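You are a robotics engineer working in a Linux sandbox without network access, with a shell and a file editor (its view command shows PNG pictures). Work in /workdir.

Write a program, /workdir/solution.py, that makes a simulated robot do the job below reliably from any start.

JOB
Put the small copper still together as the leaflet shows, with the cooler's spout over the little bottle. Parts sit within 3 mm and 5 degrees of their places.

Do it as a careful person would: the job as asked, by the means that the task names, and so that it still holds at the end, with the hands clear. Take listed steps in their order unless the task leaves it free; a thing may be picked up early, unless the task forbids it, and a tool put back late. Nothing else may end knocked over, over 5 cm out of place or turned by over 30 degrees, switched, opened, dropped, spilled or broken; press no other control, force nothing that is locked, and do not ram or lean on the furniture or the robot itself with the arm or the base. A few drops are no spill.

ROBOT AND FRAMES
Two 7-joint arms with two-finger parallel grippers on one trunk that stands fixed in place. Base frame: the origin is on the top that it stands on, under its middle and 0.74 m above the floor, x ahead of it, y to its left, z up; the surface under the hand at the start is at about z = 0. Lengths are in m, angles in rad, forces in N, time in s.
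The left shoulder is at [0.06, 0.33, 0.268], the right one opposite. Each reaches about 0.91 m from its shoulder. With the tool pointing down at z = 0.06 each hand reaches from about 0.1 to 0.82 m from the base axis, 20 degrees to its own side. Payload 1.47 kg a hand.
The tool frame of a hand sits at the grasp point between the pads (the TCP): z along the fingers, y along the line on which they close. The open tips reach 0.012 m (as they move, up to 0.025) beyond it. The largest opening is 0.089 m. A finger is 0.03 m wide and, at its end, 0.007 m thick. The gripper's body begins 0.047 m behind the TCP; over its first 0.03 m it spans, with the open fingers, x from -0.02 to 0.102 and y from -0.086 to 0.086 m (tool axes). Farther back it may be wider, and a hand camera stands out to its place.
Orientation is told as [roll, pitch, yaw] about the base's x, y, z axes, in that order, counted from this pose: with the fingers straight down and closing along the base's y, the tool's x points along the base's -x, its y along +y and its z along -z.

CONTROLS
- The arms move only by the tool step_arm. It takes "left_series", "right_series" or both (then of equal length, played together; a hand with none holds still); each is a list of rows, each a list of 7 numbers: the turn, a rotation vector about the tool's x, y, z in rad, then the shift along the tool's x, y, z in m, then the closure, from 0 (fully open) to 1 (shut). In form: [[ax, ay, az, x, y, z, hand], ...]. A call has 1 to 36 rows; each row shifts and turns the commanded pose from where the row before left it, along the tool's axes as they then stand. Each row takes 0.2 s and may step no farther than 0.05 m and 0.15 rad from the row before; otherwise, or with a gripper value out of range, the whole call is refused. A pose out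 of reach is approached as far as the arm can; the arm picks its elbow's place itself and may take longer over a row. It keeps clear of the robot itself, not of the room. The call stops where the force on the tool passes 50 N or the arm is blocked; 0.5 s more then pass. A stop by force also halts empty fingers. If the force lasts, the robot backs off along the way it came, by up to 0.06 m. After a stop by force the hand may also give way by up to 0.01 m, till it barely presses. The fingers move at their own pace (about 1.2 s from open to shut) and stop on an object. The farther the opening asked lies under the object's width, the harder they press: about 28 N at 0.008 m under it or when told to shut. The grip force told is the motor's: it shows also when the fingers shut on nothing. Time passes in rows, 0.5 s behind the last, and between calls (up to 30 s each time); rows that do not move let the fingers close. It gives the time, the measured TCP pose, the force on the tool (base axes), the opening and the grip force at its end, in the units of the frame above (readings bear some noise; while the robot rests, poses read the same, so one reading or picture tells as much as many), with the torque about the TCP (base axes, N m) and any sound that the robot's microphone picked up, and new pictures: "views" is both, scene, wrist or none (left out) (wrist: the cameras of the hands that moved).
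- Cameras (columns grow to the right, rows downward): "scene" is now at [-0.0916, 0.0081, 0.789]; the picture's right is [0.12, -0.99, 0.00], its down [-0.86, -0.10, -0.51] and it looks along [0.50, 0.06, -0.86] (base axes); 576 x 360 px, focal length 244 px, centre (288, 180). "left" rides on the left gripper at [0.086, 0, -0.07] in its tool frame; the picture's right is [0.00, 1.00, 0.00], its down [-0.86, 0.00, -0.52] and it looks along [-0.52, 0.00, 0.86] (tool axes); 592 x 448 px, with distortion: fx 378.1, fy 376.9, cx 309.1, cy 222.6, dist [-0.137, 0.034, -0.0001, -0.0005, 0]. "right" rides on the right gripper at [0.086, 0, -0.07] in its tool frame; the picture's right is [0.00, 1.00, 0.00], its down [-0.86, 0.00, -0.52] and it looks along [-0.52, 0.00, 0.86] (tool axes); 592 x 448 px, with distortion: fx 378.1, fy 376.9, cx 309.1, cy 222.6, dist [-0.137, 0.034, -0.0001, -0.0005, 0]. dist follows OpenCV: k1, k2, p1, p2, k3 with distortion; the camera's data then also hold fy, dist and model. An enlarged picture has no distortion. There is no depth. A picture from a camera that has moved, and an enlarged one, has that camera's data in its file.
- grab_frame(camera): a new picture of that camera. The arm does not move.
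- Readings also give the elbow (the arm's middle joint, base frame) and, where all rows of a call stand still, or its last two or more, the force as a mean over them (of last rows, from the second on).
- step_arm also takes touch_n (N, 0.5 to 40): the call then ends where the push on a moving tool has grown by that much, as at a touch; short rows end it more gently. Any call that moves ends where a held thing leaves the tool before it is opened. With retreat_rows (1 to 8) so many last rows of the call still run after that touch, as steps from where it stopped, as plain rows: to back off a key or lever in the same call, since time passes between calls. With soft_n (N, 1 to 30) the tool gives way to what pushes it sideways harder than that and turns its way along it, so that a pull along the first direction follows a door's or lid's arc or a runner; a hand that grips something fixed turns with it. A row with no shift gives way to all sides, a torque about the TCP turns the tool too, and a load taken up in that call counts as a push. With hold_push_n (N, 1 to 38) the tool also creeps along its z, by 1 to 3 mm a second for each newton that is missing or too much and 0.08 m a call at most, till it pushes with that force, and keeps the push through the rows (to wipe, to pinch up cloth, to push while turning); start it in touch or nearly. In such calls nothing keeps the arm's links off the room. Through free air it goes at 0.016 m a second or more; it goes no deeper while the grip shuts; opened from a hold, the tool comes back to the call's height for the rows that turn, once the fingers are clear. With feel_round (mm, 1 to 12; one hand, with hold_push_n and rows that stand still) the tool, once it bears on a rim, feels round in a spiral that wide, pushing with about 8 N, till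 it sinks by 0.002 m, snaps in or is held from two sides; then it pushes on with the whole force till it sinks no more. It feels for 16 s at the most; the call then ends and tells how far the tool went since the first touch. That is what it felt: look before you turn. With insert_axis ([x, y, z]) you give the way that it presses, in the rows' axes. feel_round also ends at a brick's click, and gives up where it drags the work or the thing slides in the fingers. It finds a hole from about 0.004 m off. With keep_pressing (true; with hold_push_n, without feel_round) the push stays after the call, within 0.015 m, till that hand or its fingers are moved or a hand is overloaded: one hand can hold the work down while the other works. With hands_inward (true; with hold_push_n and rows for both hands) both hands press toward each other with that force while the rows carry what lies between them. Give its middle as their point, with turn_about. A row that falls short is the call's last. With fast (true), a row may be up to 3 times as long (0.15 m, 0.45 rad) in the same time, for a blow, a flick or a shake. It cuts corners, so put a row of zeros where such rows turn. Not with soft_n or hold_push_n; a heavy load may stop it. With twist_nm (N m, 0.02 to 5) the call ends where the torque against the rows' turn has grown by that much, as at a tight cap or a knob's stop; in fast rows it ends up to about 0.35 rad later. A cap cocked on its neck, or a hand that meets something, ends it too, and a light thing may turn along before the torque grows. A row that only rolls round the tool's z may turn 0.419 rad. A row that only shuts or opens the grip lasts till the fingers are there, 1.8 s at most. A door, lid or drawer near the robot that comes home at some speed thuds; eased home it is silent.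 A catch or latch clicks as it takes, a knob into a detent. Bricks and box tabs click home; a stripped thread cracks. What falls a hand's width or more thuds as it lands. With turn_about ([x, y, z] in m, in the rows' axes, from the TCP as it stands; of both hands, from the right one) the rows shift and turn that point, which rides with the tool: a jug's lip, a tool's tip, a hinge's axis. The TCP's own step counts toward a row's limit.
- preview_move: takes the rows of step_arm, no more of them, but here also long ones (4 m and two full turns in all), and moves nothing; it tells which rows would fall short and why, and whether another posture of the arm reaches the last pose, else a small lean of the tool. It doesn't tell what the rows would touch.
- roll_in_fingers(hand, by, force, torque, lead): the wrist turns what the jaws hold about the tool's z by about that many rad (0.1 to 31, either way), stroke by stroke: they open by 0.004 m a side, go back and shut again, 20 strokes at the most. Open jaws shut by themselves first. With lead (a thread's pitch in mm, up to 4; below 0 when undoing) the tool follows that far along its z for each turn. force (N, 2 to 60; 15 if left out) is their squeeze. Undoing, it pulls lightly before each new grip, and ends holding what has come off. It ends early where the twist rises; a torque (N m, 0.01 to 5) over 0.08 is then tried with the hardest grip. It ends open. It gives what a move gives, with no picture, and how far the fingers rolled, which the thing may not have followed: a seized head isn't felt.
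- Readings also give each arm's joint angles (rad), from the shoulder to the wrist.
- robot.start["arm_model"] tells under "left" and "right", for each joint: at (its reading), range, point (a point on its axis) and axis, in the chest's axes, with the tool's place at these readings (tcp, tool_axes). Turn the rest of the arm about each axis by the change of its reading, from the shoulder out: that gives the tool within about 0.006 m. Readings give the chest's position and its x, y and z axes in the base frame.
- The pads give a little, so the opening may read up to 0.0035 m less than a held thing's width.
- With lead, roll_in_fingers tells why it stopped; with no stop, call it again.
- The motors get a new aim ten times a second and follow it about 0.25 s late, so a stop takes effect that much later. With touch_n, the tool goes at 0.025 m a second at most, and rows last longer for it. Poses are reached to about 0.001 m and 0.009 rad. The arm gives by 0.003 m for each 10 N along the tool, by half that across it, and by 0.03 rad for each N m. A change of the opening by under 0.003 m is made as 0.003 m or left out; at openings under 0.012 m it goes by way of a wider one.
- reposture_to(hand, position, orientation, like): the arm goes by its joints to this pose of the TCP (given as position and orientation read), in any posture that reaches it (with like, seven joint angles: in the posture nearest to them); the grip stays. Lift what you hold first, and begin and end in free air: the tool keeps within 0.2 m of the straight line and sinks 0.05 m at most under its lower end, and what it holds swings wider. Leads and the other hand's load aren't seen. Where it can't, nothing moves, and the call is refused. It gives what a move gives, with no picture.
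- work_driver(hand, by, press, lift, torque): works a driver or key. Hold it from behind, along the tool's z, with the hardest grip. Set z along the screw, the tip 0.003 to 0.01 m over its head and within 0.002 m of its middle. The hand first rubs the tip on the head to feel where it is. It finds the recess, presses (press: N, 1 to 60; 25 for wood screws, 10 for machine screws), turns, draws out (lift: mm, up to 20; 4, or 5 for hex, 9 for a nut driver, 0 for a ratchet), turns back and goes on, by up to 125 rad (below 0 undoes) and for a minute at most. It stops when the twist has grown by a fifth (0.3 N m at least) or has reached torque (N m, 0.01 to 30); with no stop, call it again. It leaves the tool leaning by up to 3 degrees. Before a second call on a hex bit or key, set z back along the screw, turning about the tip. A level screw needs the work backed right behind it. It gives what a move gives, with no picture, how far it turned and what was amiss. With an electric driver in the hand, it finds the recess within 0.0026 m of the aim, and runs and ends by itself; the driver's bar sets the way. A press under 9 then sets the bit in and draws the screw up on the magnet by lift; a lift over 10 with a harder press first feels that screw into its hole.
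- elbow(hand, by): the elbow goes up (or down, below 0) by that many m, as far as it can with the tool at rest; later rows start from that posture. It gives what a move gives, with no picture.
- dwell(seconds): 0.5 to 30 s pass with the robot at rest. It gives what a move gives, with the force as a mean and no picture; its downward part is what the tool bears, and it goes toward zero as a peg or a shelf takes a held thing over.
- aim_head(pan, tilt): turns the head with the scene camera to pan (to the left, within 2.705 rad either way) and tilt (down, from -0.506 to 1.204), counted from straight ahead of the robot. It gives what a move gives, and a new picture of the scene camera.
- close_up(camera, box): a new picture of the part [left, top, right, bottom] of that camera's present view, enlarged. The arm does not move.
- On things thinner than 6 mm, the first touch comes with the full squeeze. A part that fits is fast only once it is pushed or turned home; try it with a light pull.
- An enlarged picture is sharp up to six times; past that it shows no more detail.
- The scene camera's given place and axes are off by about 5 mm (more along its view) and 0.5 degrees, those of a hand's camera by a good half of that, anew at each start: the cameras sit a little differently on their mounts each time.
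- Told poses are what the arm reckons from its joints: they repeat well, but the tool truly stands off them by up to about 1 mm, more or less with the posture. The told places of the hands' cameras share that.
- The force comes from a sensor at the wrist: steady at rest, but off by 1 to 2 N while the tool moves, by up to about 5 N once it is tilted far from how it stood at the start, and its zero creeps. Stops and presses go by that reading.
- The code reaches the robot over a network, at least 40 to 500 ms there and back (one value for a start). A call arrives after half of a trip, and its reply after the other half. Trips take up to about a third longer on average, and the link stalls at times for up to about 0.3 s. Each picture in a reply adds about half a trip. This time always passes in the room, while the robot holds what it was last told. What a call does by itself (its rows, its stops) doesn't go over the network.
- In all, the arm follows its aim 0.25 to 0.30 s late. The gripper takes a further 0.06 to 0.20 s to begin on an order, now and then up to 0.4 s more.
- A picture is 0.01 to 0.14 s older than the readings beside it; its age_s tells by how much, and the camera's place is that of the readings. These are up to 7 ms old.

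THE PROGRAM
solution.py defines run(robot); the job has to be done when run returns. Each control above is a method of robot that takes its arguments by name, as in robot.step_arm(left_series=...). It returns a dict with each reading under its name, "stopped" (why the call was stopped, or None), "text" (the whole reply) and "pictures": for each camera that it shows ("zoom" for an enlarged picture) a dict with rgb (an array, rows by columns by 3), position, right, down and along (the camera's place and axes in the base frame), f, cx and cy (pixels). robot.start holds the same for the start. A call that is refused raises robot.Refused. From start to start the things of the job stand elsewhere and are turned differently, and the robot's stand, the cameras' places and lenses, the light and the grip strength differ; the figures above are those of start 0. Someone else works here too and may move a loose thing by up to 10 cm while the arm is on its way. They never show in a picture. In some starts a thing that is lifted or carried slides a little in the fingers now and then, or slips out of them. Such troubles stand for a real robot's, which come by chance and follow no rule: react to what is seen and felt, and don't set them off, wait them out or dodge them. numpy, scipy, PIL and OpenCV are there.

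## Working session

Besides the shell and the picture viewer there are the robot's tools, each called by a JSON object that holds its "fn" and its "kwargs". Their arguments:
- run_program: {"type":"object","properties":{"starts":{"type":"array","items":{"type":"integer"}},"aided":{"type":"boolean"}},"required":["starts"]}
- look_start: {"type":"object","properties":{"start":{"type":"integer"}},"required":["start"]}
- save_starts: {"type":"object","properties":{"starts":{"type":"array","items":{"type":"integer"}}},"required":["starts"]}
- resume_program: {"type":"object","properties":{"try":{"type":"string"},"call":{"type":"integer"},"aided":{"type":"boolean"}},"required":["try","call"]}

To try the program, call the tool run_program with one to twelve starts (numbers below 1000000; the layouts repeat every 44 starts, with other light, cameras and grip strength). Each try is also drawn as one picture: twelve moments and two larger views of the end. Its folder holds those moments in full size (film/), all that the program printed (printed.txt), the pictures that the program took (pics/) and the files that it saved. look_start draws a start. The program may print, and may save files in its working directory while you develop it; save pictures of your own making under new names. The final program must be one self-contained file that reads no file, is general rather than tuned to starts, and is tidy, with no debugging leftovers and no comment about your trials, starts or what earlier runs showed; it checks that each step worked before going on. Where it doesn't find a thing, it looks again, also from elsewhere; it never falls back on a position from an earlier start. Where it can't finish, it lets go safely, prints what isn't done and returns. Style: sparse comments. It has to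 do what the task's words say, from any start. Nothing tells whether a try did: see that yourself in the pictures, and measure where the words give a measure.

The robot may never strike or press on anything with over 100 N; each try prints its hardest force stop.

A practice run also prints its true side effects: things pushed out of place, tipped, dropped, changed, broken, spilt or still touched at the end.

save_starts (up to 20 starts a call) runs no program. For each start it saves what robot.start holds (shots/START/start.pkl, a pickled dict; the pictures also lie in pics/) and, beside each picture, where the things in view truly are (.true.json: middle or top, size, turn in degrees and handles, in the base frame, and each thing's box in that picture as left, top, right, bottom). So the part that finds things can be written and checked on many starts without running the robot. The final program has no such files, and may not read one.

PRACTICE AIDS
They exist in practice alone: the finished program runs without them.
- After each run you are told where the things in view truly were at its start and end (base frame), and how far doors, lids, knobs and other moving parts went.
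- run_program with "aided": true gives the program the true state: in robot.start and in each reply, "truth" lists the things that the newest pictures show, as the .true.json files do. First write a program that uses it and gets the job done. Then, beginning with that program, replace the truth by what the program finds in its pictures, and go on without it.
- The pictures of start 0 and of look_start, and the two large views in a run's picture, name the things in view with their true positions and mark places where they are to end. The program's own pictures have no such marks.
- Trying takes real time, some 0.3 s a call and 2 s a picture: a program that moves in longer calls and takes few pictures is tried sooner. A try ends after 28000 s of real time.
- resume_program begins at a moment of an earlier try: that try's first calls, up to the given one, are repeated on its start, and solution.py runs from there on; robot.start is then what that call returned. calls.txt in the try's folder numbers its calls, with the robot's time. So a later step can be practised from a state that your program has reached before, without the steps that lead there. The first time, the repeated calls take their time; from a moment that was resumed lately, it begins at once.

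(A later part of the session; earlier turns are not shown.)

```bash
cd /workdir && python3 - <<'E'
import json,os
for s in sorted(int(x) for x in os.listdir('shots')):
    for c in ['scene','left','right']:
        for t in json.load(open(f'shots/{s}/pics/000_{c}.true.json'))['things']:
            if 'size' not in t or t['name'] not in ('spirit burner','fire drum','copper boiler','brass lavender column','copper onion head','little bottle','copper cooler','swan neck pipe','still leaflet','still stand','still board'): print(s,c,t)
E
cat > solution.py <<'E'
import numpy as np
def run(robot):
    s=robot.start
    print(s['text'])
    print(s.get('truth'))
    def mv(dl,dr,n):
        l=[[0,0,0,-dl[0]/n,dl[1]/n,-dl[2]/n,0]]*n
        r=[[0,0,0,-dr[0]/n,dr[1]/n,-dr[2]/n,0]]*n
        return robot.step_arm(left_series=l,right_series=r,views='both')
    r=mv(np.array([0.25,0.45,0.3])-s['left_position'],np.array([0.2,-0.5,0.3])-s['right_position'],12)
    print(r['text'])
    r=robot.aim_head(pan=-0.4,tilt=0.8)
    print(r['text'])
    robot.close_up(camera='scene',box=[200,90,380,230])
    robot.close_up(camera='scene',box=[200,90,296,150])
    robot.close_up(camera='scene',box=[290,90,386,150])
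    r=robot.aim_head(pan=0.0,tilt=1.05)
    robot.close_up(camera='scene',box=[230,130,350,205])
E
```

```text
2 scene {'name': 'egg timer dial', 'centre': [0.85, 0.238, 0.184], 'handles': [[0.85, 0.242, 0.184]], 'moves': 'turns', 'axis': [0.0, -1.0, 0.0], 'pivot': [0.85, 0.222, 0.184], 'now': 0.0, 'shut_open': [0.0, 300.0], 'box': [225, 24, 230, 35]}
2 scene {'name': 'fruit cabinet fifth third drawer', 'centre': [0.75, 0.364, -0.05], 'handles': [[0.75, 0.535, -0.03]], 'moves': 'slides', 'axis': [0.0, 1.0, 0.0], 'now': 0.0, 'shut_open': [0.0, 0.296], 'box': [160, 98, 175, 116]}
2 left {'name': 'egg timer dial', 'centre': [0.85, 0.238, 0.184], 'handles': [[0.85, 0.242, 0.184]], 'moves': 'turns', 'axis': [0.0, -1.0, 0.0], 'pivot': [0.85, 0.222, 0.184], 'now': 0.0, 'shut_open': [0.0, 300.0], 'box': [179, 458, 207, 473]}
2 left {'name': 'fruit cabinet fifth third drawer', 'centre': [0.75, 0.364, -0.05], 'handles': [[0.75, 0.535, -0.03]], 'moves': 'slides', 'axis': [0.0, 1.0, 0.0], 'now': 0.0, 'shut_open': [0.0, 0.296], 'box': [413, 166, 461, 217]}
2 right {'name': 'egg timer dial', 'centre': [0.85, 0.238, 0.184], 'handles': [[0.85, 0.242, 0.184]], 'moves': 'turns', 'axis': [0.0, -1.0, 0.0], 'pivot': [0.85, 0.222, 0.184], 'now': 0.0, 'shut_open': [0.0, 300.0]}
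2 right {'name': 'fruit cabinet fifth third drawer', 'centre': [0.75, 0.364, -0.05], 'handles': [[0.75, 0.535, -0.03]], 'moves': 'slides', 'axis': [0.0, 1.0, 0.0], 'now': 0.0, 'shut_open': [0.0, 0.296]}
14 scene {'name': 'egg timer dial', 'centre': [0.85, 0.288, 0.184], 'handles': [[0.85, 0.292, 0.184]], 'moves': 'turns', 'axis': [0.0, -1.0, 0.0], 'pivot': [0.85, 0.272, 0.184], 'now': 0.0, 'shut_open': [0.0, 300.0], 'box': [265, 33, 270, 43]}
14 left {'name': 'egg timer dial', 'centre': [0.85, 0.288, 0.184], 'handles': [[0.85, 0.292, 0.184]], 'moves': 'turns', 'axis': [0.0, -1.0, 0.0], 'pivot': [0.85, 0.272, 0.184], 'now': 0.0, 'shut_open': [0.0, 300.0]}
14 right {'name': 'egg timer dial', 'centre': [0.85, 0.288, 0.184], 'handles': [[0.85, 0.292, 0.184]], 'moves': 'turns', 'axis': [0.0, -1.0, 0.0], 'pivot': [0.85, 0.272, 0.184], 'now': 0.0, 'shut_open': [0.0, 300.0]}
19 scene {'name': 'egg timer dial', 'centre': [0.85, 0.288, 0.184], 'handles': [[0.85, 0.292, 0.184]], 'moves': 'turns', 'axis': [0.0, -1.0, 0.0], 'pivot': [0.85, 0.272, 0.184], 'now': 0.0, 'shut_open': [0.0, 300.0], 'box': [283, 18, 287, 29]}
19 left {'name': 'egg timer dial', 'centre': [0.85, 0.288, 0.184], 'handles': [[0.85, 0.292, 0.184]], 'moves': 'turns', 'axis': [0.0, -1.0, 0.0], 'pivot': [0.85, 0.272, 0.184], 'now': 0.0, 'shut_open': [0.0, 300.0]}
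19 right {'name': 'egg timer dial', 'centre': [0.85, 0.288, 0.184], 'handles': [[0.85, 0.292, 0.184]], 'moves': 'turns', 'axis': [0.0, -1.0, 0.0], 'pivot': [0.85, 0.272, 0.184], 'now': 0.0, 'shut_open': [0.0, 300.0]}
```

{"fn": "run_program", "kwargs": {"starts": [0], "aided": true}}

```text
start 0: the program ran to its end; ended at 7 s after 7 calls; force stops 0; side effects: none; picture: runs/004_start0/film.png
truly, at the start (base frame, m): spirit burner middle [0.528, 0.315, 0.017], turned 97.0 degrees; fire drum middle [0.223, 0.342, 0.035], turned 36.0 degrees; copper boiler middle [0.512, 0.156, 0.048], turned -85.0 degrees; brass lavender column middle [0.477, 0.056, 0.038], turned 112.0 degrees; copper onion head middle [0.328, -0.201, 0.049], turned 138.0 degrees; little bottle middle [0.2, -0.256, 0.014], turned 87.0 degrees; copper cooler middle [0.313, -0.3, 0.06], turned -90.0 degrees; swan neck pipe middle [0.44, -0.235, 0.061], turned -90.0 degrees; still leaflet middle [0.619, -0.303, 0.133], turned -88.0 degrees; still stand middle [0.355, 0.015, 0.072], turned -90.0 degrees; still board middle [0.365, 0.015, 0.032], turned -90.0 degrees
truly, at the end (base frame, m): spirit burner middle [0.528, 0.315, 0.017], turned 97.0 degrees; fire drum middle [0.223, 0.342, 0.035], turned 36.0 degrees; copper boiler middle [0.512, 0.156, 0.048], turned -85.0 degrees; brass lavender column middle [0.477, 0.056, 0.038], turned 112.0 degrees; copper onion head middle [0.328, -0.201, 0.049], turned 138.0 degrees; little bottle middle [0.2, -0.256, 0.014], turned 87.0 degrees; copper cooler middle [0.313, -0.3, 0.06], turned -90.0 degrees; swan neck pipe middle [0.44, -0.235, 0.061], turned -90.0 degrees
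, 0.086]}, {'name': 'little bottle', 'centre': [0.2, -0.256, 0.014], 'size': [0.028, 0.027, 0.06], 'yaw': 87.0, 'tilt': 90, 'foot_top_z': [-0.002, 0.03]}, {'name': 'copper cooler', 'centre': [0.313, -0.3, 0.06], 'size': [0.055, 0.09, 0.096], 'yaw': -90.0, 'tilt': 0, 'foot_top_z': [0.012, 0.108]}, {'name': 'swan neck pipe', 'centre': [0.44, -0.235, 0.061], 'size': [0.144, 0.018, 0.098], 'yaw': -90.0, 'tilt': 0, 'foot_top_z': [0.011, 0.11]}, {'name': 'still leaflet', 'centre': [0.619, -0.303, 0.133], 'size': [0.42, 0.193, 0.265], 'yaw': -88.0, 'tilt': 0, 'foot_top_z': [0.0, 0.265]}, {'name': 'still stand', 'centre': [0.355, 0.015, 0.072], 'size': [0.23, 0.124, 0.12], 'yaw': -90.0, 'tilt': 0, 'foot_top_z': [0.012, 0.132]}, {'name': 'still board', 'centre': [0.365, 0.015, 0.032], 'size': [0.72, 0.25, 0.064], 'yaw': -90.0, 'tilt': 0, 'foot_top_z': [0.0, 0.064]}]
t: 3.1
left_position: [0.2496, 0.4502, 0.2997]
left_orientation: [-0.002, -0.002, -0.002]
left_wrist_force: [-0.2, 0.1, 0.2]
left_torque: [-0.02, -0.03, 0.0]
left_grip_width: 0.0889
left_finger_force: 0.0
left_joint angles: [0.66, -1.292, -0.599, 2.473, -0.599, 1.848, -2.855]
left_elbow: [-0.1351, 0.5189, 0.3911]
right_position: [0.2003, -0.4996, 0.2994]
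right_orientation: [0.001, -0.002, 0.0]
right_wrist_force: [0.1, 0.2, -0.1]
right_torque: [-0.03, 0.01, 0.01]
right_grip_width: 0.0889
right_finger_force: 0.0
right_joint angles: [0.749, -1.564, -0.593, 2.431, -0.723, 2.133, -2.838]
right_elbow: [-0.135, -0.5509, 0.3141]
left joints allow a turn about the tool's z of: [1.222, -6.283]
right joints allow a turn about the tool's z of: [6.283, -0.873]
chest position: [-0.0, -0.0, 0.2682]
chest axes: [[1.0, 0.0, 0.0], [0.0, 1.0, 0.0], [0.0, 0.0, 1.0]]
head pan, tilt: [0.117, 1.04]
t: 4.7
left_position: [0.2497, 0.45, 0.3]
left_orientation: [0.0, 0.0, -0.002]
left_wrist_force: [-0.1, 0.1, 0.2]
left_torque: [-0.01, -0.01, 0.0]
left_grip_width: 0.0889
left_finger_force: 0.0
left_joint angles: [0.66, -1.288, -0.599, 2.473, -0.597, 1.848, -2.855]
left_elbow: [-0.135, 0.5181, 0.391]
right_position: [0.2003, -0.4996, 0.2994]
right_orientation: [0.0, 0.0, 0.0]
right_wrist_force: [0.2, 0.2, -0.1]
right_torque: [-0.03, 0.02, 0.0]
right_grip_width: 0.0889
right_finger_force: 0.0
right_joint angles: [0.749, -1.562, -0.593, 2.431, -0.723, 2.135, -2.84]
right_elbow: [-0.1341, -0.5511, 0.3139]
chest position: [-0.0, -0.0, 0.2682]
chest axes: [[1.0, 0.0, 0.0], [0.0, 1.0, 0.0], [0.0, 0.0, 1.0]]
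head pan, tilt: [-0.4, 0.799]
```

```bash
cd /workdir && ls -R runs/004_start0; cat runs/004_start0/calls.txt; cat runs/004_start0/pics/*zoom.json
```

```text
runs/004_start0:
calls.txt
film
film.png
pics
printed.txt
solution.py

runs/004_start0/film:
00_0s.png
01_0s.png
02_3s.png
03_3s.png
04_3s.png
05_5s.png
06_5s.png
07_7s.png
08_7s.png
09_7s.png
10_7s.png
11_7s.png

runs/004_start0/pics:
000_left.json
000_left.png
000_right.json
000_right.png
000_scene.json
000_scene.png
001_left.json
001_left.png
001_right.json
001_right.png
001_scene.json
001_scene.png
002_scene.json
002_scene.png
003_zoom.json
003_zoom.png
004_zoom.json
004_zoom.png
005_zoom.json
005_zoom.png
006_scene.json
006_scene.png
007_zoom.json
007_zoom.png
1 3.1 s step_arm
2 4.7 s aim_head
3 4.9 s close_up
4 5.0 s close_up
5 5.2 s close_up
6 6.6 s aim_head
7 6.7 s close_up
{"position": [-0.0834, -0.0324, 0.8074], "right": [-0.3893, -0.9211, 0.0], "down": [-0.6603, 0.2791, -0.6972], "along": [0.6422, -0.2715, -0.7169], "f": 627.7, "cx": 282.9, "cy": 231.4, "age_s": 0.047}{"position": [-0.0834, -0.0324, 0.8074], "right": [-0.3894, -0.9211, 0.0], "down": [-0.6603, 0.2791, -0.6972], "along": [0.6422, -0.2715, -0.7169], "f": 1464.7, "cx": 528.0, "cy": 540.0, "age_s": 0.053}{"position": [-0.0834, -0.0324, 0.8074], "right": [-0.3894, -0.9211, 0.0], "down": [-0.6603, 0.2791, -0.6972], "along": [0.6422, -0.2715, -0.7169], "f": 1464.7, "cx": -12.0, "cy": 540.0, "age_s": 0.026}{"position": [-0.0918, 0.0001, 0.7883], "right": [0.0014, -1.0, 0.0], "down": [-0.8677, -0.0012, -0.4971], "along": [0.4971, 0.0007, -0.8677], "f": 1171.8, "cx": 278.4, "cy": 240.0, "age_s": 0.039}
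```

View /workdir/runs/004_start0/film.png

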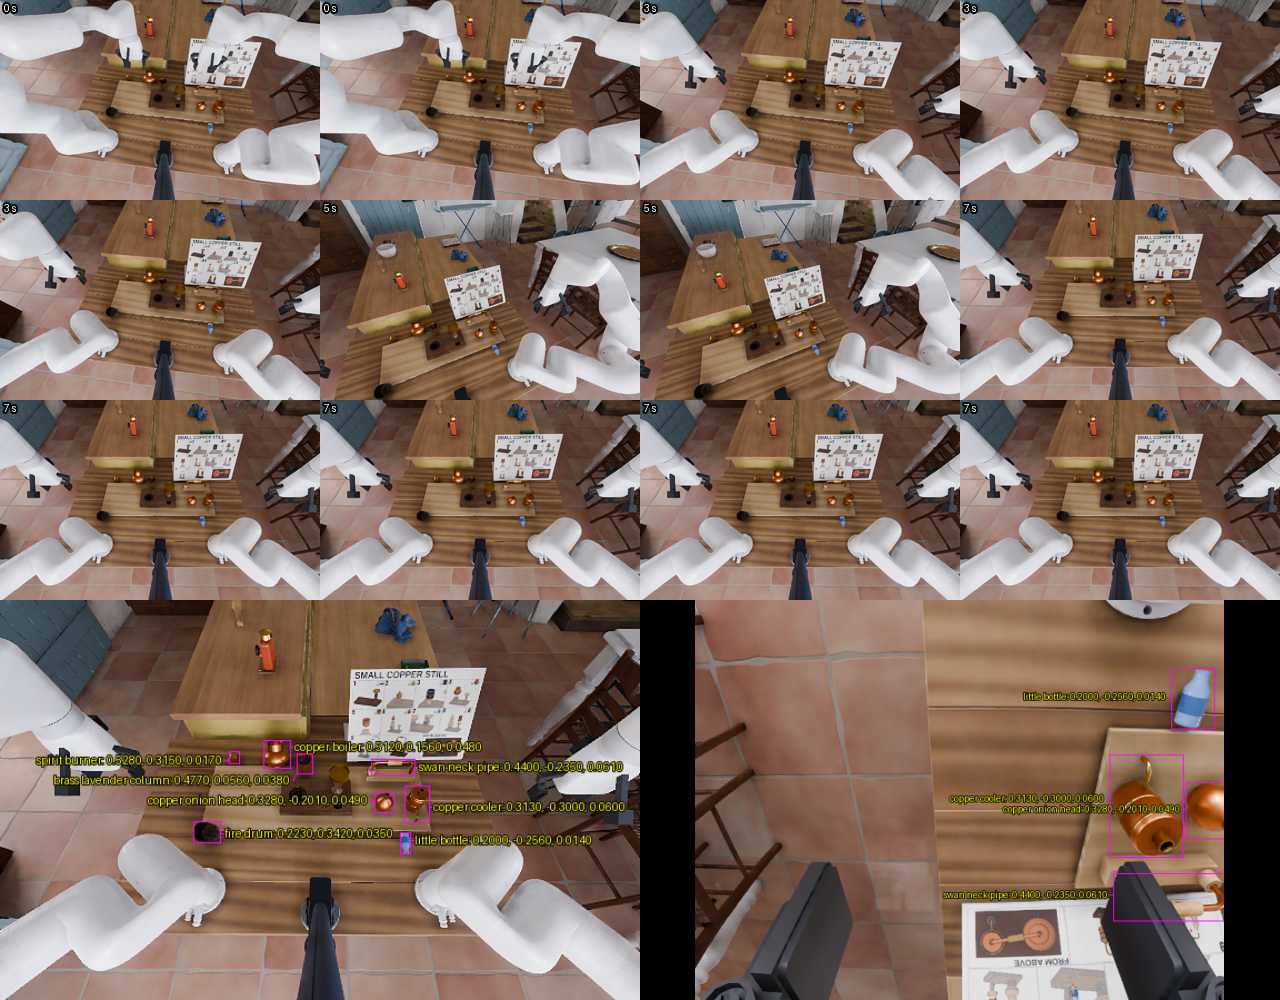

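View /workdir/runs/004_start0/pics/005_zoom.png

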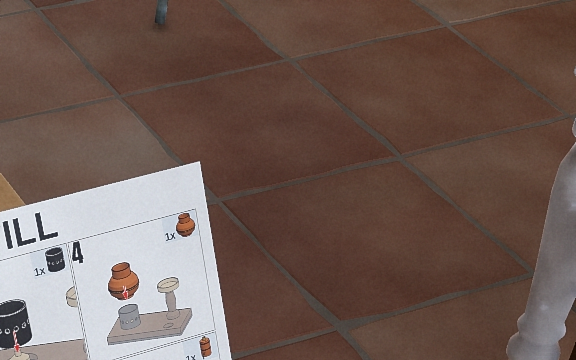

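View /workdir/runs/004_start0/pics/007_zoom.png

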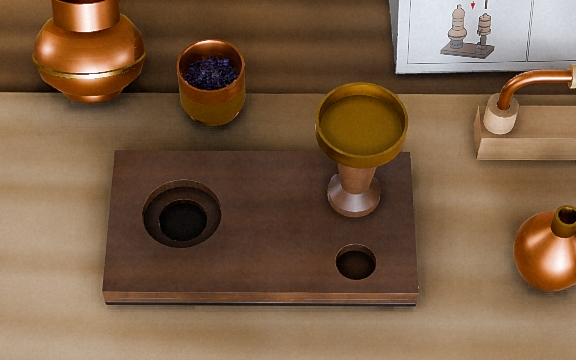

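```bash
cd /workdir && cat > solution.py <<'E'
import numpy as np
from scipy.spatial.transform import Rotation as Rot
R0=np.diag([-1.,1,-1])
def pose(s,h):
    return np.array(s[h+'_position']), Rot.from_euler('xyz',s[h+'_orientation']).as_matrix()@R0
def rows(p,R,p1,R1,g):
    rv=Rot.from_matrix(R.T@R1).as_rotvec()
    n=int(max(np.linalg.norm(p1-p)/0.045,np.linalg.norm(rv)/0.14))+1
    out=[]
    for i in range(n):
        out.append([*(rv/n),*(R.T@(p1-p)/n),g])
        R=R@Rot.from_rotvec(rv/n).as_matrix()
    return [[float(x) for x in r] for r in out]
def run(robot):
    s=robot.start
    def mv(h,p1,R1,views='none'):
        nonlocal s
        p,R=pose(s,h)
        s=robot.step_arm(**{h+'_series':rows(p,R,np.array(p1),R1,0)},views=views)
        print(h,p1,s[h+'_position'],s[h+'_orientation'],s['stopped'])
    mv('left',[0.25,0.45,0.3],R0)
    mv('right',[0.2,-0.5,0.3],R0)
    robot.aim_head(pan=0.0,tilt=1.05)
    for x in (310,350):
        for y in (55,95):
            robot.close_up(camera='scene',box=[x,y,x+96,y+60])
    Rr=Rot.from_euler('y',-0.3).as_matrix()@R0
    mv('right',[0.42,-0.3,0.33],Rr,'wrist')
    for x in (60,260):
        for y in (30,150,270):
            robot.close_up(camera='right',box=[x,y,x+260,y+170])
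E
```

```text
(no output)
```

{"fn": "run_program", "kwargs": {"starts": [0], "aided": true}}

```text
start 0: the program ran to its end; ended at 10 s after 14 calls; force stops 0; side effects: none; picture: runs/005_start0/film.png
truly, at the start (base frame, m): spirit burner middle [0.528, 0.315, 0.017], turned 97.0 degrees; fire drum middle [0.223, 0.342, 0.035], turned 36.0 degrees; copper boiler middle [0.512, 0.156, 0.048], turned -85.0 degrees; brass lavender column middle [0.477, 0.056, 0.038], turned 112.0 degrees; copper onion head middle [0.328, -0.201, 0.049], turned 138.0 degrees; little bottle middle [0.2, -0.256, 0.014], turned 87.0 degrees; copper cooler middle [0.313, -0.3, 0.06], turned -90.0 degrees; swan neck pipe middle [0.44, -0.235, 0.061], turned -90.0 degrees; still leaflet middle [0.619, -0.303, 0.133], turned -88.0 degrees; still stand middle [0.355, 0.015, 0.072], turned -90.0 degrees; still board middle [0.365, 0.015, 0.032], turned -90.0 degrees
truly, at the end (base frame, m): spirit burner middle [0.528, 0.315, 0.017], turned 97.0 degrees; fire drum middle [0.223, 0.342, 0.035], turned 36.0 degrees; copper boiler middle [0.512, 0.156, 0.048], turned -85.0 degrees; brass lavender column middle [0.477, 0.056, 0.038], turned 112.0 degrees; copper onion head middle [0.328, -0.201, 0.049], turned 138.0 degrees; little bottle middle [0.2, -0.256, 0.014], turned 87.0 degrees; copper cooler middle [0.313, -0.3, 0.06], turned -90.0 degrees; swan neck pipe middle [0.44, -0.235, 0.061], turned -90.0 degrees; still leaflet middle [0.619, -0.303, 0.133], turned -88.0 degrees; still stand middle [0.355, 0.015, 0.072], turned -90.0 degrees; still board middle [0.365, 0.015, 0.032], turned -90.0 degrees
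left [0.25, 0.45, 0.3] [0.249, 0.4504, 0.2992] [-0.004, -0.002, -0.002] None
right [0.2, -0.5, 0.3] [0.2001, -0.5005, 0.3003] [0.003, -0.006, 0.0] None
right [0.42, -0.3, 0.33] [0.4206, -0.3001, 0.3285] [-0.001, -0.288, -0.003] None
```

```bash
cd /workdir && ls runs/005_start0/pics/*.png && python3 - <<'E'
import cv2,glob,numpy as np
fs=sorted(glob.glob('runs/005_start0/pics/*zoom.png'))
ims=[cv2.imread(f) for f in fs]
print([i.shape for i in ims])
a=np.vstack([np.hstack([ims[0],ims[2]]),np.hstack([ims[1],ims[3]])])
cv2.imwrite('/tmp/a.png',a)
b=np.vstack([np.hstack([ims[4+i],ims[7+i]]) for i in range(3)])
cv2.imwrite('/tmp/b.png',cv2.rotate(b,cv2.ROTATE_180))
E
```

```text
runs/005_start0/pics/000_left.png
runs/005_start0/pics/000_right.png
runs/005_start0/pics/000_scene.png
runs/005_start0/pics/003_scene.png
runs/005_start0/pics/004_zoom.png
runs/005_start0/pics/005_zoom.png
runs/005_start0/pics/006_zoom.png
runs/005_start0/pics/007_zoom.png
runs/005_start0/pics/008_right.png
runs/005_start0/pics/009_zoom.png
runs/005_start0/pics/010_zoom.png
runs/005_start0/pics/011_zoom.png
runs/005_start0/pics/012_zoom.png
runs/005_start0/pics/013_zoom.png
runs/005_start0/pics/014_zoom.png
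[(360, 576, 3), (360, 576, 3), (360, 576, 3), (360, 576, 3), (450, 592, 3), (450, 592, 3), (450, 592, 3), (450, 592, 3), (450, 592, 3), (450, 592, 3)]
```

View /tmp/a.png

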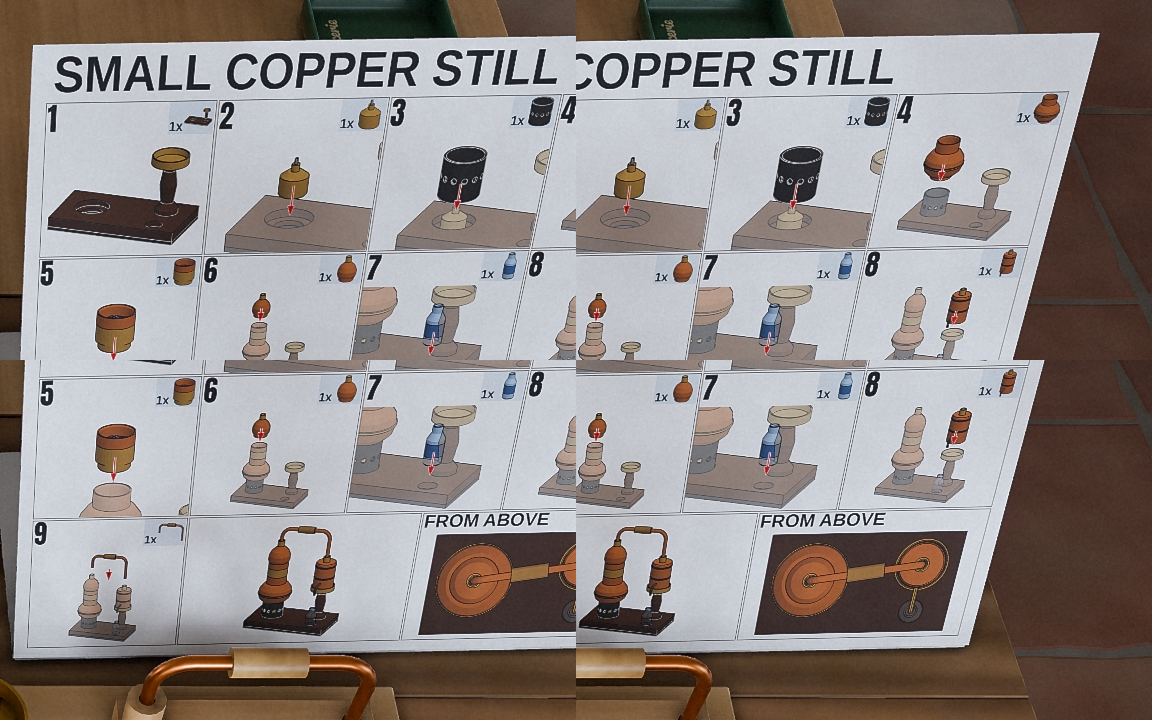

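View /tmp/b.png

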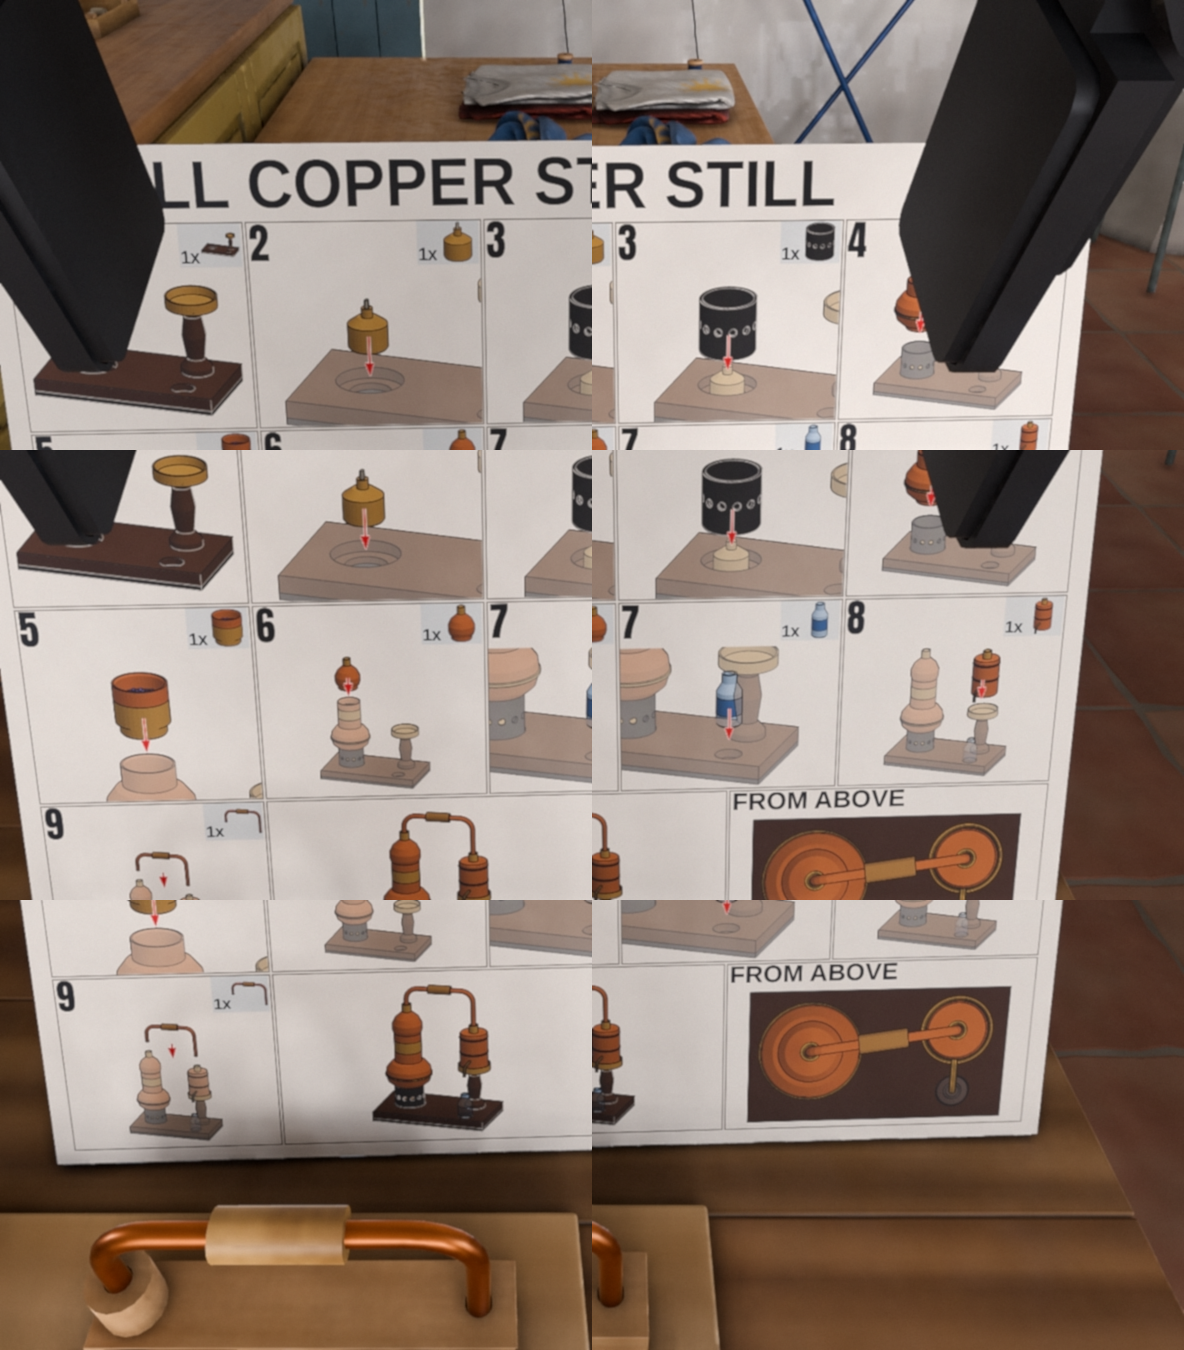

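```bash
cd /workdir && python3 - <<'E'
import cv2,glob,numpy as np
ims=[]
for s in range(40):
    im=cv2.imread(f'shots/{s}/pics/000_scene.png')[60:300,110:470].copy()
    cv2.putText(im,str(s),(3,20),0,0.7,(0,255,0),2)
    ims.append(im)
a=np.vstack([np.hstack(ims[i*5:i*5+5]) for i in range(4)])
cv2.imwrite('/tmp/a.png',a)
a=np.vstack([np.hstack(ims[i*5:i*5+5]) for i in range(4,8)])
cv2.imwrite('/tmp/b.png',a)
E
```

```text
(no output)
```

View /tmp/a.png

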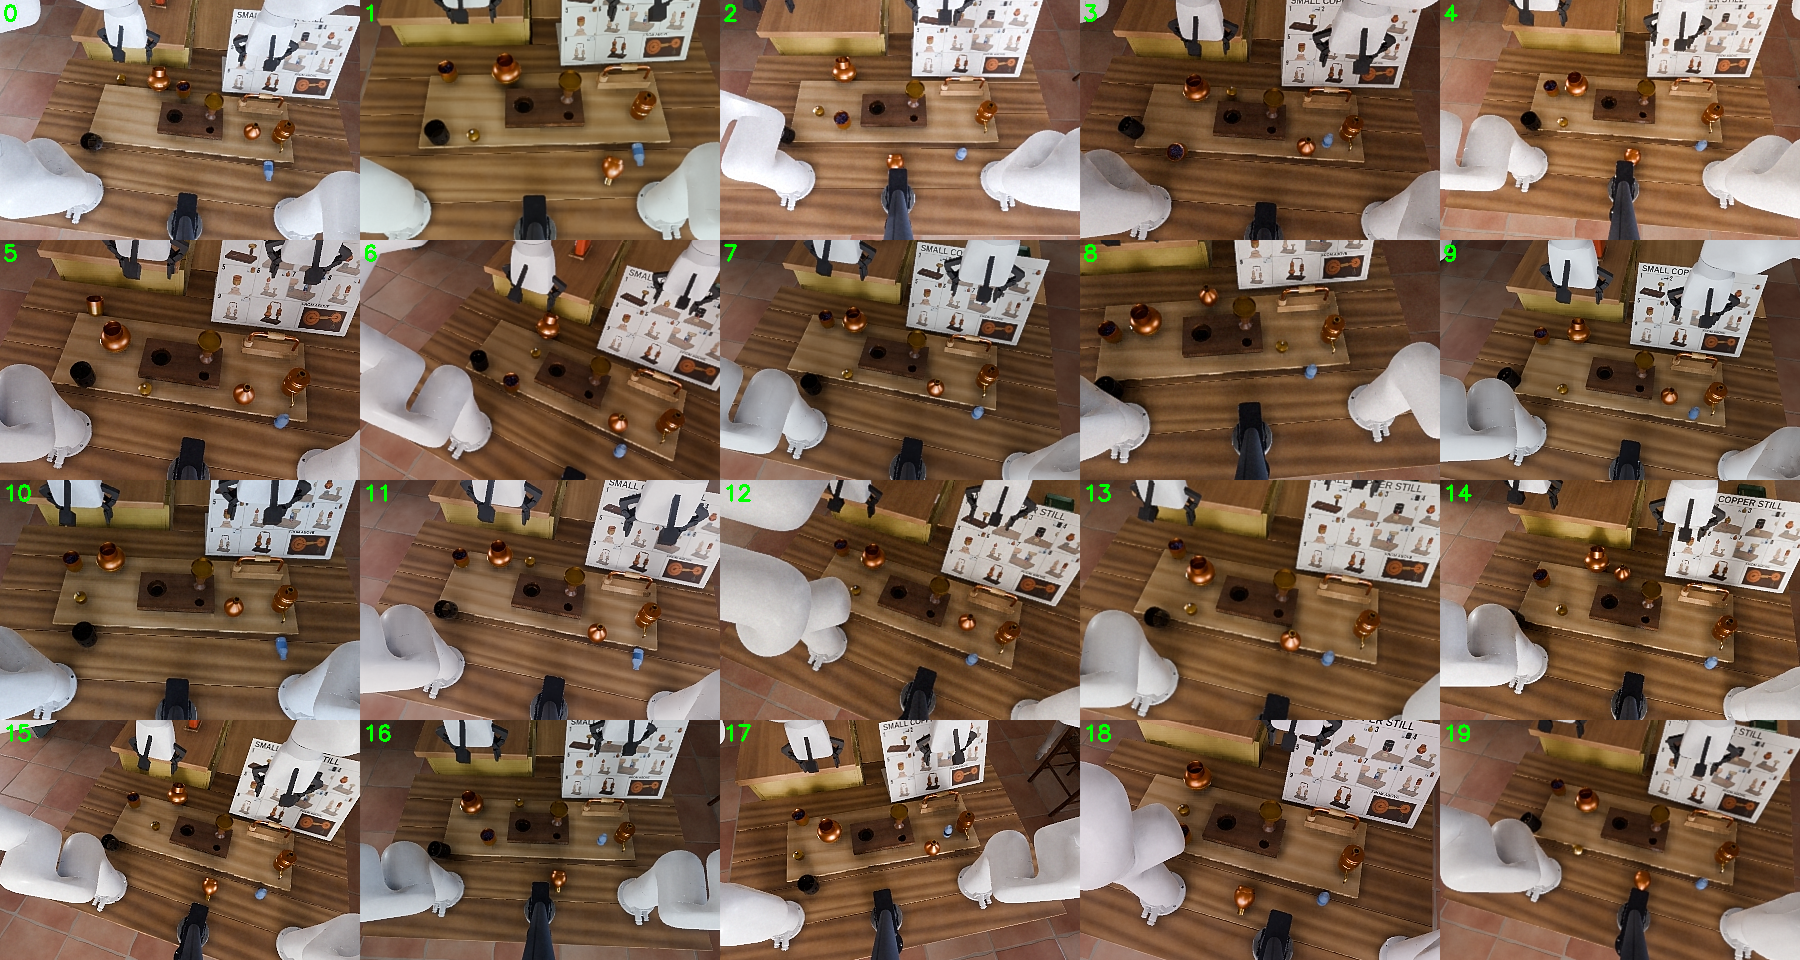

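```bash
mkdir -p /workdir/dev && cd /workdir && cat > dev/base0.py <<'E'
import numpy as np, pickle, json
from scipy.spatial.transform import Rotation as Rot
R0=np.diag([-1.,1,-1])
CAMP=np.array([0.086,0,-0.07]); CAMR=np.array([[0,1,0],[-0.8561,0,-0.5168],[-0.5168,0,0.8561]]).T
def ori(yaw=0,pitch=0,roll=0):
    return Rot.from_euler('xyz',[roll,pitch,yaw]).as_matrix()@R0
def rows(p,R,p1,R1,g,v=0.045,w=0.14):
    rv=Rot.from_matrix(R.T@R1).as_rotvec()
    n=int(max(np.linalg.norm(p1-p)/v,np.linalg.norm(rv)/w))+1
    out=[]
    for i in range(n):
        out.append([*(rv/n),*(R.T@(p1-p)/n),g])
        R=R@Rot.from_rotvec(rv/n).as_matrix()
    return [[float(x) for x in r] for r in out]
class B:
    def __init__(s,robot):
        s.r=robot; s.s=robot.start; s.g={'left':0,'right':0}; s.T={}; s.upd(s.s); s.log=[]
        s.cmd={h:s.pose(h) for h in s.g}
    def upd(s,r):
        if 'left_position' in r: s.s=r
        for t in r.get('truth') or []: s.T[t['name']]=t
        return r
    def pose(s,h):
        return np.array(s.s[h+'_position']), Rot.from_euler('xyz',s.s[h+'_orientation']).as_matrix()@R0
    def mv(s,h,p1,R1=None,views='none',v=0.045,settle=2,**kw):
        p,R=s.cmd[h]
        R1=R if R1 is None else R1
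        p1=np.array(p1,float)
        rs=rows(p,R,p1,R1,s.g[h],v)+[[0,0,0,0,0,0,s.g[h]]]*settle
        while rs:
            r=s.upd(s.r.step_arm(**{h+'_series':rs[:36]},views=views if len(rs)<=36 else 'none',**kw)); rs=rs[36:]
            if r['stopped']: break
        s.cmd[h]=(p1,R1)
        q,Q=s.pose(h)
        err=np.linalg.norm(q-p1); ae=Rot.from_matrix(Q.T@R1).magnitude()
        if r['stopped'] or err>0.004 or ae>0.03: s.cmd[h]=(q,Q)
        print(h,p1.round(4),'got',q,'err %.4f %.3f'%(err,ae),'F',r[h+'_wrist_force'],r[h+'_torque'],'w',r[h+'_grip_width'],r['stopped'] or '')
        return r
    def grip(s,h,c):
        s.g[h]=c
        r=s.upd(s.r.step_arm(**{h+'_series':[[0,0,0,0,0,0,c]]}))
        print(h,'grip',c,r[h+'_grip_width'],r[h+'_finger_force'],r[h+'_wrist_force'],r['stopped'] or '')
        return r
    def look(s,h,t,d,yaw,pitch,rad=None,tag=''):
        R=ori(yaw,pitch); t=np.array(t,float)
        c=t-d*(R@CAMR[:,2]); s.mv(h,c-R@CAMP,R)
        if rad: return s.zoom(h,t,rad,tag)
    def zoom(s,h,t,rad,tag=''):
        p,R=s.pose(h); x=(R@CAMR).T@(np.array(t)-p-R@CAMP)
        u=309+378*x[0]/x[2]; v=222.6+377*x[1]/x[2]; k=378*rad/x[2]
        box=[max(0,u-k*1.32),max(0,v-k),min(592,u+k*1.32),min(448,v+k)]
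        r=s.upd(s.r.close_up(camera=h,box=[int(b) for b in box]))
        s.log.append(dict(tag=tag,hand=h,pose=s.pose(h),pic=r['pictures']['zoom'],truth=dict(s.T),width=s.s[h+'_grip_width']))
        pickle.dump(s.log,open('log.pkl','wb'))
        return r
E
cat dev/base0.py - > solution.py <<'E'
def run(robot):
    b=B(robot)
    b.mv('left',[0.25,0.45,0.3],R0); b.mv('right',[0.2,-0.5,0.3],R0)
    b.upd(robot.aim_head(pan=0.0,tilt=1.05))
    T=b.T
    for n,h in [('spirit burner','left'),('fire drum','left'),('brass lavender column','left'),('copper boiler','left')]:
        c=T[n]['centre']; rad=max(T[n]['size'])*0.75
        b.look(h,c,0.26,-0.3,0.3,rad,n)
        b.look(h,c,0.30,-0.6,-0.35,rad,n)
    S=np.array(T['still stand']['centre'])
    b.look('left',S+[0,0.06,-0.04],0.3,-0.3,0.4,0.05,'holes')
    b.look('left',S+[0,0.06,-0.04],0.3,-0.6,-0.2,0.05,'holes')
    b.look('left',S,0.35,-0.3,0.3,0.13,'stand')
    b.mv('left',[0.25,0.45,0.3],R0)
    b.mv('right',[0.3,-0.3,0.3],R0)
    for n,h in [('copper onion head','right'),('little bottle','right'),('copper cooler','right'),('swan neck pipe','right')]:
        c=T[n]['centre']; rad=max(T[n]['size'])*0.7
        b.look(h,c,0.28,0.3,0.3,rad,n)
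        b.look(h,c,0.30,0.9,-0.35,rad,n)
    b.look('right',S+[0,-0.06,0],0.33,0.3,0.3,0.08,'cup')
    b.look('right',S+[0,-0.06,0],0.33,0.9,-0.4,0.08,'cup')
E
```

```text
(no output)
```

{"fn": "run_program", "kwargs": {"starts": [35], "aided": true}}

```text
start 35: the program ran to its end; ended at 54 s after 47 calls; force stops 0; side effects: none; picture: runs/006_start35/film.png
truly, at the start (base frame, m): spirit burner middle [0.255, 0.088, 0.034], turned 169.0 degrees; fire drum middle [0.252, 0.318, 0.04], turned -179.0 degrees; copper boiler middle [0.42, 0.255, 0.054], turned -90.0 degrees; brass lavender column middle [0.327, 0.281, 0.038], turned 80.0 degrees; copper onion head middle [0.305, -0.105, 0.049], turned -90.0 degrees; little bottle middle [0.197, -0.187, 0.03], turned 109.0 degrees; copper cooler middle [0.313, -0.25, 0.06], turned -90.0 degrees; swan neck pipe middle [0.44, -0.185, 0.061], turned -90.0 degrees; still stand middle [0.355, 0.065, 0.072], turned -90.0 degrees; still board middle [0.365, 0.065, 0.032], turned -90.0 degrees; still leaflet middle [0.61, -0.173, 0.133], turned -91.0 degrees
truly, at the end (base frame, m): spirit burner middle [0.255, 0.088, 0.034], turned 169.0 degrees; fire drum middle [0.252, 0.318, 0.04], turned -179.0 degrees; copper boiler middle [0.42, 0.255, 0.054], turned -90.0 degrees; brass lavender column middle [0.327, 0.281, 0.038], turned 80.0 degrees; copper onion head middle [0.305, -0.105, 0.049], turned -90.0 degrees; little bottle middle [0.197, -0.187, 0.03], turned 109.0 degrees; copper cooler middle [0.313, -0.25, 0.06], turned -90.0 degrees; swan neck pipe middle [0.44, -0.185, 0.061], turned -90.0 degrees; still stand middle [0.355, 0.065, 0.072], turned -90.0 degrees;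 still board middle [0.365, 0.065, 0.032], turned -90.0 degrees; still leaflet middle [0.61, -0.173, 0.133], turned -91.0 degrees
6 0.3908 0.1918] got [0.1687 0.1937 0.1888] err 0.1985 0.149 F [-0.4, 0.1, 0.4] [0.0, -0.04, 0.0] w 0.0888 
left [0.3259 0.2813 0.1981] got [0.1704 0.1956 0.1889] err 0.1778 0.564 F [-0.4, 0.3, 0.3] [-0.05, -0.06, 0.0] w 0.0888 
left [0.2206 0.3538 0.1898] got [0.1704 0.1956 0.1889] err 0.1660 0.149 F [-0.4, 0.1, 0.3] [-0.01, -0.05, 0.01] w 0.0888 
left [0.4189 0.2553 0.2141] got [0.4197 0.2554 0.2141] err 0.0008 0.006 F [-0.2, 0.1, 0.1] [-0.02, -0.05, 0.01] w 0.0888 
left [0.3136 0.3278 0.2058] got [0.3134 0.3277 0.206 ] err 0.0003 0.002 F [-0.2, -0.1, 0.2] [0.02, -0.01, 0.0] w 0.0888 
left [0.3638 0.1223 0.231 ] got [0.3641 0.1218 0.23  ] err 0.0011 0.005 F [-0.2, 0.1, 0.2] [-0.02, -0.04, 0.01] w 0.0888 
left [0.2685 0.1842 0.2014] got [0.269  0.1837 0.2008] err 0.0009 0.007 F [-0.2, 0.1, 0.3] [-0.02, -0.02, 0.0] w 0.0888 
left [0.3332 0.0717 0.3194] got [0.3344 0.0706 0.3186] err 0.0018 0.006 F [0.1, 0.0, -0.1] [0.0, 0.01, 0.01] w 0.0888 
left [0.25 0.45 0.3 ] got [0.2493 0.4492 0.3004] err 0.0011 0.007 F [-0.1, 0.0, 0.1] [-0.01, -0.02, 0.0] w 0.0888 
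right [ 0.3 -0.3  0.3] got [ 0.2999 -0.2993  0.3007] err 0.0010 0.003 F [0.0, -0.2, -0.1] [0.02, 0.01, -0.01] w 0.0888 
right [ 0.2993 -0.1068  0.2285] got [ 0.2992 -0.1066  0.2284] err 0.0002 0.003 F [0.0, -0.2, -0.2] [0.02, 0.01, -0.02] w 0.0888 
right [ 0.2249 -0.206   0.2008] got [ 0.2251 -0.2055  0.2007] err 0.0006 0.003 F [0.1, 0.5, 0.3] [-0.1, 0.04, -0.02] w 0.0888 
right [ 0.1913 -0.1888  0.2095] got [ 0.1918 -0.1883  0.2096] err 0.0007 0.003 F [-0.2, -0.3, -0.4] [0.03, -0.01, -0.01] w 0.0888 
right [ 0.1169 -0.288   0.1818] got [ 0.1711 -0.2151  0.2027] err 0.0932 0.641 F [0.2, 0.2, -0.1] [-0.03, 0.04, 0.0] w 0.0888 
right [ 0.3073 -0.2518  0.2395] got [ 0.3081 -0.2523  0.2393] err 0.0010 0.003 F [-0.2, -0.2, -0.2] [0.02, -0.01, 0.0] w 0.0888 
right [ 0.2329 -0.351   0.2118] got [ 0.2425 -0.3391  0.2145] err 0.0155 0.113 F [-0.2, 0.3, 0.1] [-0.06, -0.02, -0.01] w 0.0888 
right [ 0.4343 -0.1868  0.2405] got [ 0.4345 -0.1863  0.241 ] err 0.0007 0.004 F [-0.2, -0.3, -0.4] [0.02, -0.01, -0.01] w 0.0888 
right [ 0.3599 -0.286   0.2128] got [ 0.3597 -0.286   0.2136] err 0.0008 0.003 F [0.2, 0.6, 0.5] [-0.11, 0.05, -0.02] w 0.0888 
right [ 3.378e-01 -3.000e-04  3.000e-01] got [ 3.383e-01 -2.000e-04  3.011e-01] err 0.0012 0.002 F [-0.3, -0.2, -0.3] [0.01, -0.03, -0.02] w 0.0888 
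right [ 0.2552 -0.1208  0.2348] got [ 0.2556 -0.1207  0.2354] err 0.0007 0.005 F [0.1, 0.7, 0.5] [-0.12, 0.04, -0.03] w 0.0888
```

```bash
cd /workdir && head -c 1800 runs/006_start35/printed.txt; ls runs/006_start35; cat > dev/mont.py <<'E'
import cv2,numpy as np,pickle,sys
def mont(ims,cols,out,w=None,labels=None):
    o=[]
    w=w or ims[0].shape[1]; h=int(w*ims[0].shape[0]/ims[0].shape[1])
    for i,im in enumerate(ims):
        s=min(w/im.shape[1],h/im.shape[0]); im=cv2.resize(im,None,fx=s,fy=s,interpolation=cv2.INTER_AREA)[:h,:w]
        c=np.zeros((h,w,3),np.uint8); c[:im.shape[0],:im.shape[1]]=im
        cv2.putText(c,str(labels[i] if labels else i),(3,16),0,0.5,(0,255,0),1); o.append(c)
    while len(o)%cols: o.append(np.zeros_like(o[0]))
    cv2.imwrite(out,np.vstack([np.hstack(o[i:i+cols]) for i in range(0,len(o),cols)]))
E
python3 - <<'E'
import sys; sys.path.insert(0,'dev')
from mont import *
L=pickle.load(open('runs/006_start35/log.pkl','rb'))
ims=[l['pic']['rgb'][::-1,::-1,::-1] for l in L]
mont(ims[:11],4,'/tmp/a.png',440); mont(ims[11:],4,'/tmp/b.png',440)
E
```

```text
left [0.25 0.45 0.3 ] got [0.2491 0.4501 0.3005] err 0.0010 0.003 F [-0.2, 0.0, 0.3] [0.01, -0.03, 0.01] w 0.0888 
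right [ 0.2 -0.5  0.3] got [ 0.2001 -0.4995  0.3001] err 0.0005 0.003 F [-0.2, 0.1, -0.2] [-0.02, -0.03, 0.0] w 0.0888 
left [0.2539 0.0883 0.1941] got [0.253  0.0886 0.1939] err 0.0010 0.003 F [-0.1, 0.4, 0.1] [-0.05, -0.01, 0.02] w 0.0888 
left [0.1486 0.1608 0.1858] got [0.1482 0.1618 0.1855] err 0.0011 0.004 F [-0.2, 0.2, 0.1] [-0.03, -0.03, 0.0] w 0.0888 
left [0.2509 0.3183 0.2001] got [0.1687 0.1936 0.1889] err 0.1498 0.565 F [-0.3, 0.2, -0.1] [-0.04, -0.05, 0.0] w 0.0888 
left [0.1456 0.3908 0.1918] got [0.1687 0.1937 0.1888] err 0.1985 0.149 F [-0.4, 0.1, 0.4] [0.0, -0.04, 0.0] w 0.0888 
left [0.3259 0.2813 0.1981] got [0.1704 0.1956 0.1889] err 0.1778 0.564 F [-0.4, 0.3, 0.3] [-0.05, -0.06, 0.0] w 0.0888 
left [0.2206 0.3538 0.1898] got [0.1704 0.1956 0.1889] err 0.1660 0.149 F [-0.4, 0.1, 0.3] [-0.01, -0.05, 0.01] w 0.0888 
left [0.4189 0.2553 0.2141] got [0.4197 0.2554 0.2141] err 0.0008 0.006 F [-0.2, 0.1, 0.1] [-0.02, -0.05, 0.01] w 0.0888 
left [0.3136 0.3278 0.2058] got [0.3134 0.3277 0.206 ] err 0.0003 0.002 F [-0.2, -0.1, 0.2] [0.02, -0.01, 0.0] w 0.0888 
left [0.3638 0.1223 0.231 ] got [0.3641 0.1218 0.23  ] err 0.0011 0.005 F [-0.2, 0.1, 0.2] [-0.02, -0.04, 0.01] w 0.0888 
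left [0.2685 0.1842 0.2014] got [0.269  0.1837 0.2008] err 0.0009 0.007 F [-0.2, 0.1, 0.3] [-0.02, -0.02, 0.0] w 0.0888 
left [0.3332 0.0717 0.3194] got [0.3344 0.0706 0.3186] err 0.0018 0.006 F [0.1, 0.0, -0.1] [0.0, 0.01, 0.01] w 0.0888 
left [0.25 0.45 0.3 ] got [0.2493 0.4492 0.3004] err 0.0011 0.007 F [-0.1, 0.0, 0.1] [-0.01, -0.02, 0.0] w 0.0888 
right [ 0.3 -0.3  0.3] got [ 0.2999 -0.2993  0.3007] err 0.0010 0.003 F [0.0, -0.2, -0.1] [0.02, 0.01, -0.01] w 0.0888calls.txt
film
film.png
log.pkl
pics
printed.txt
solution.py
```

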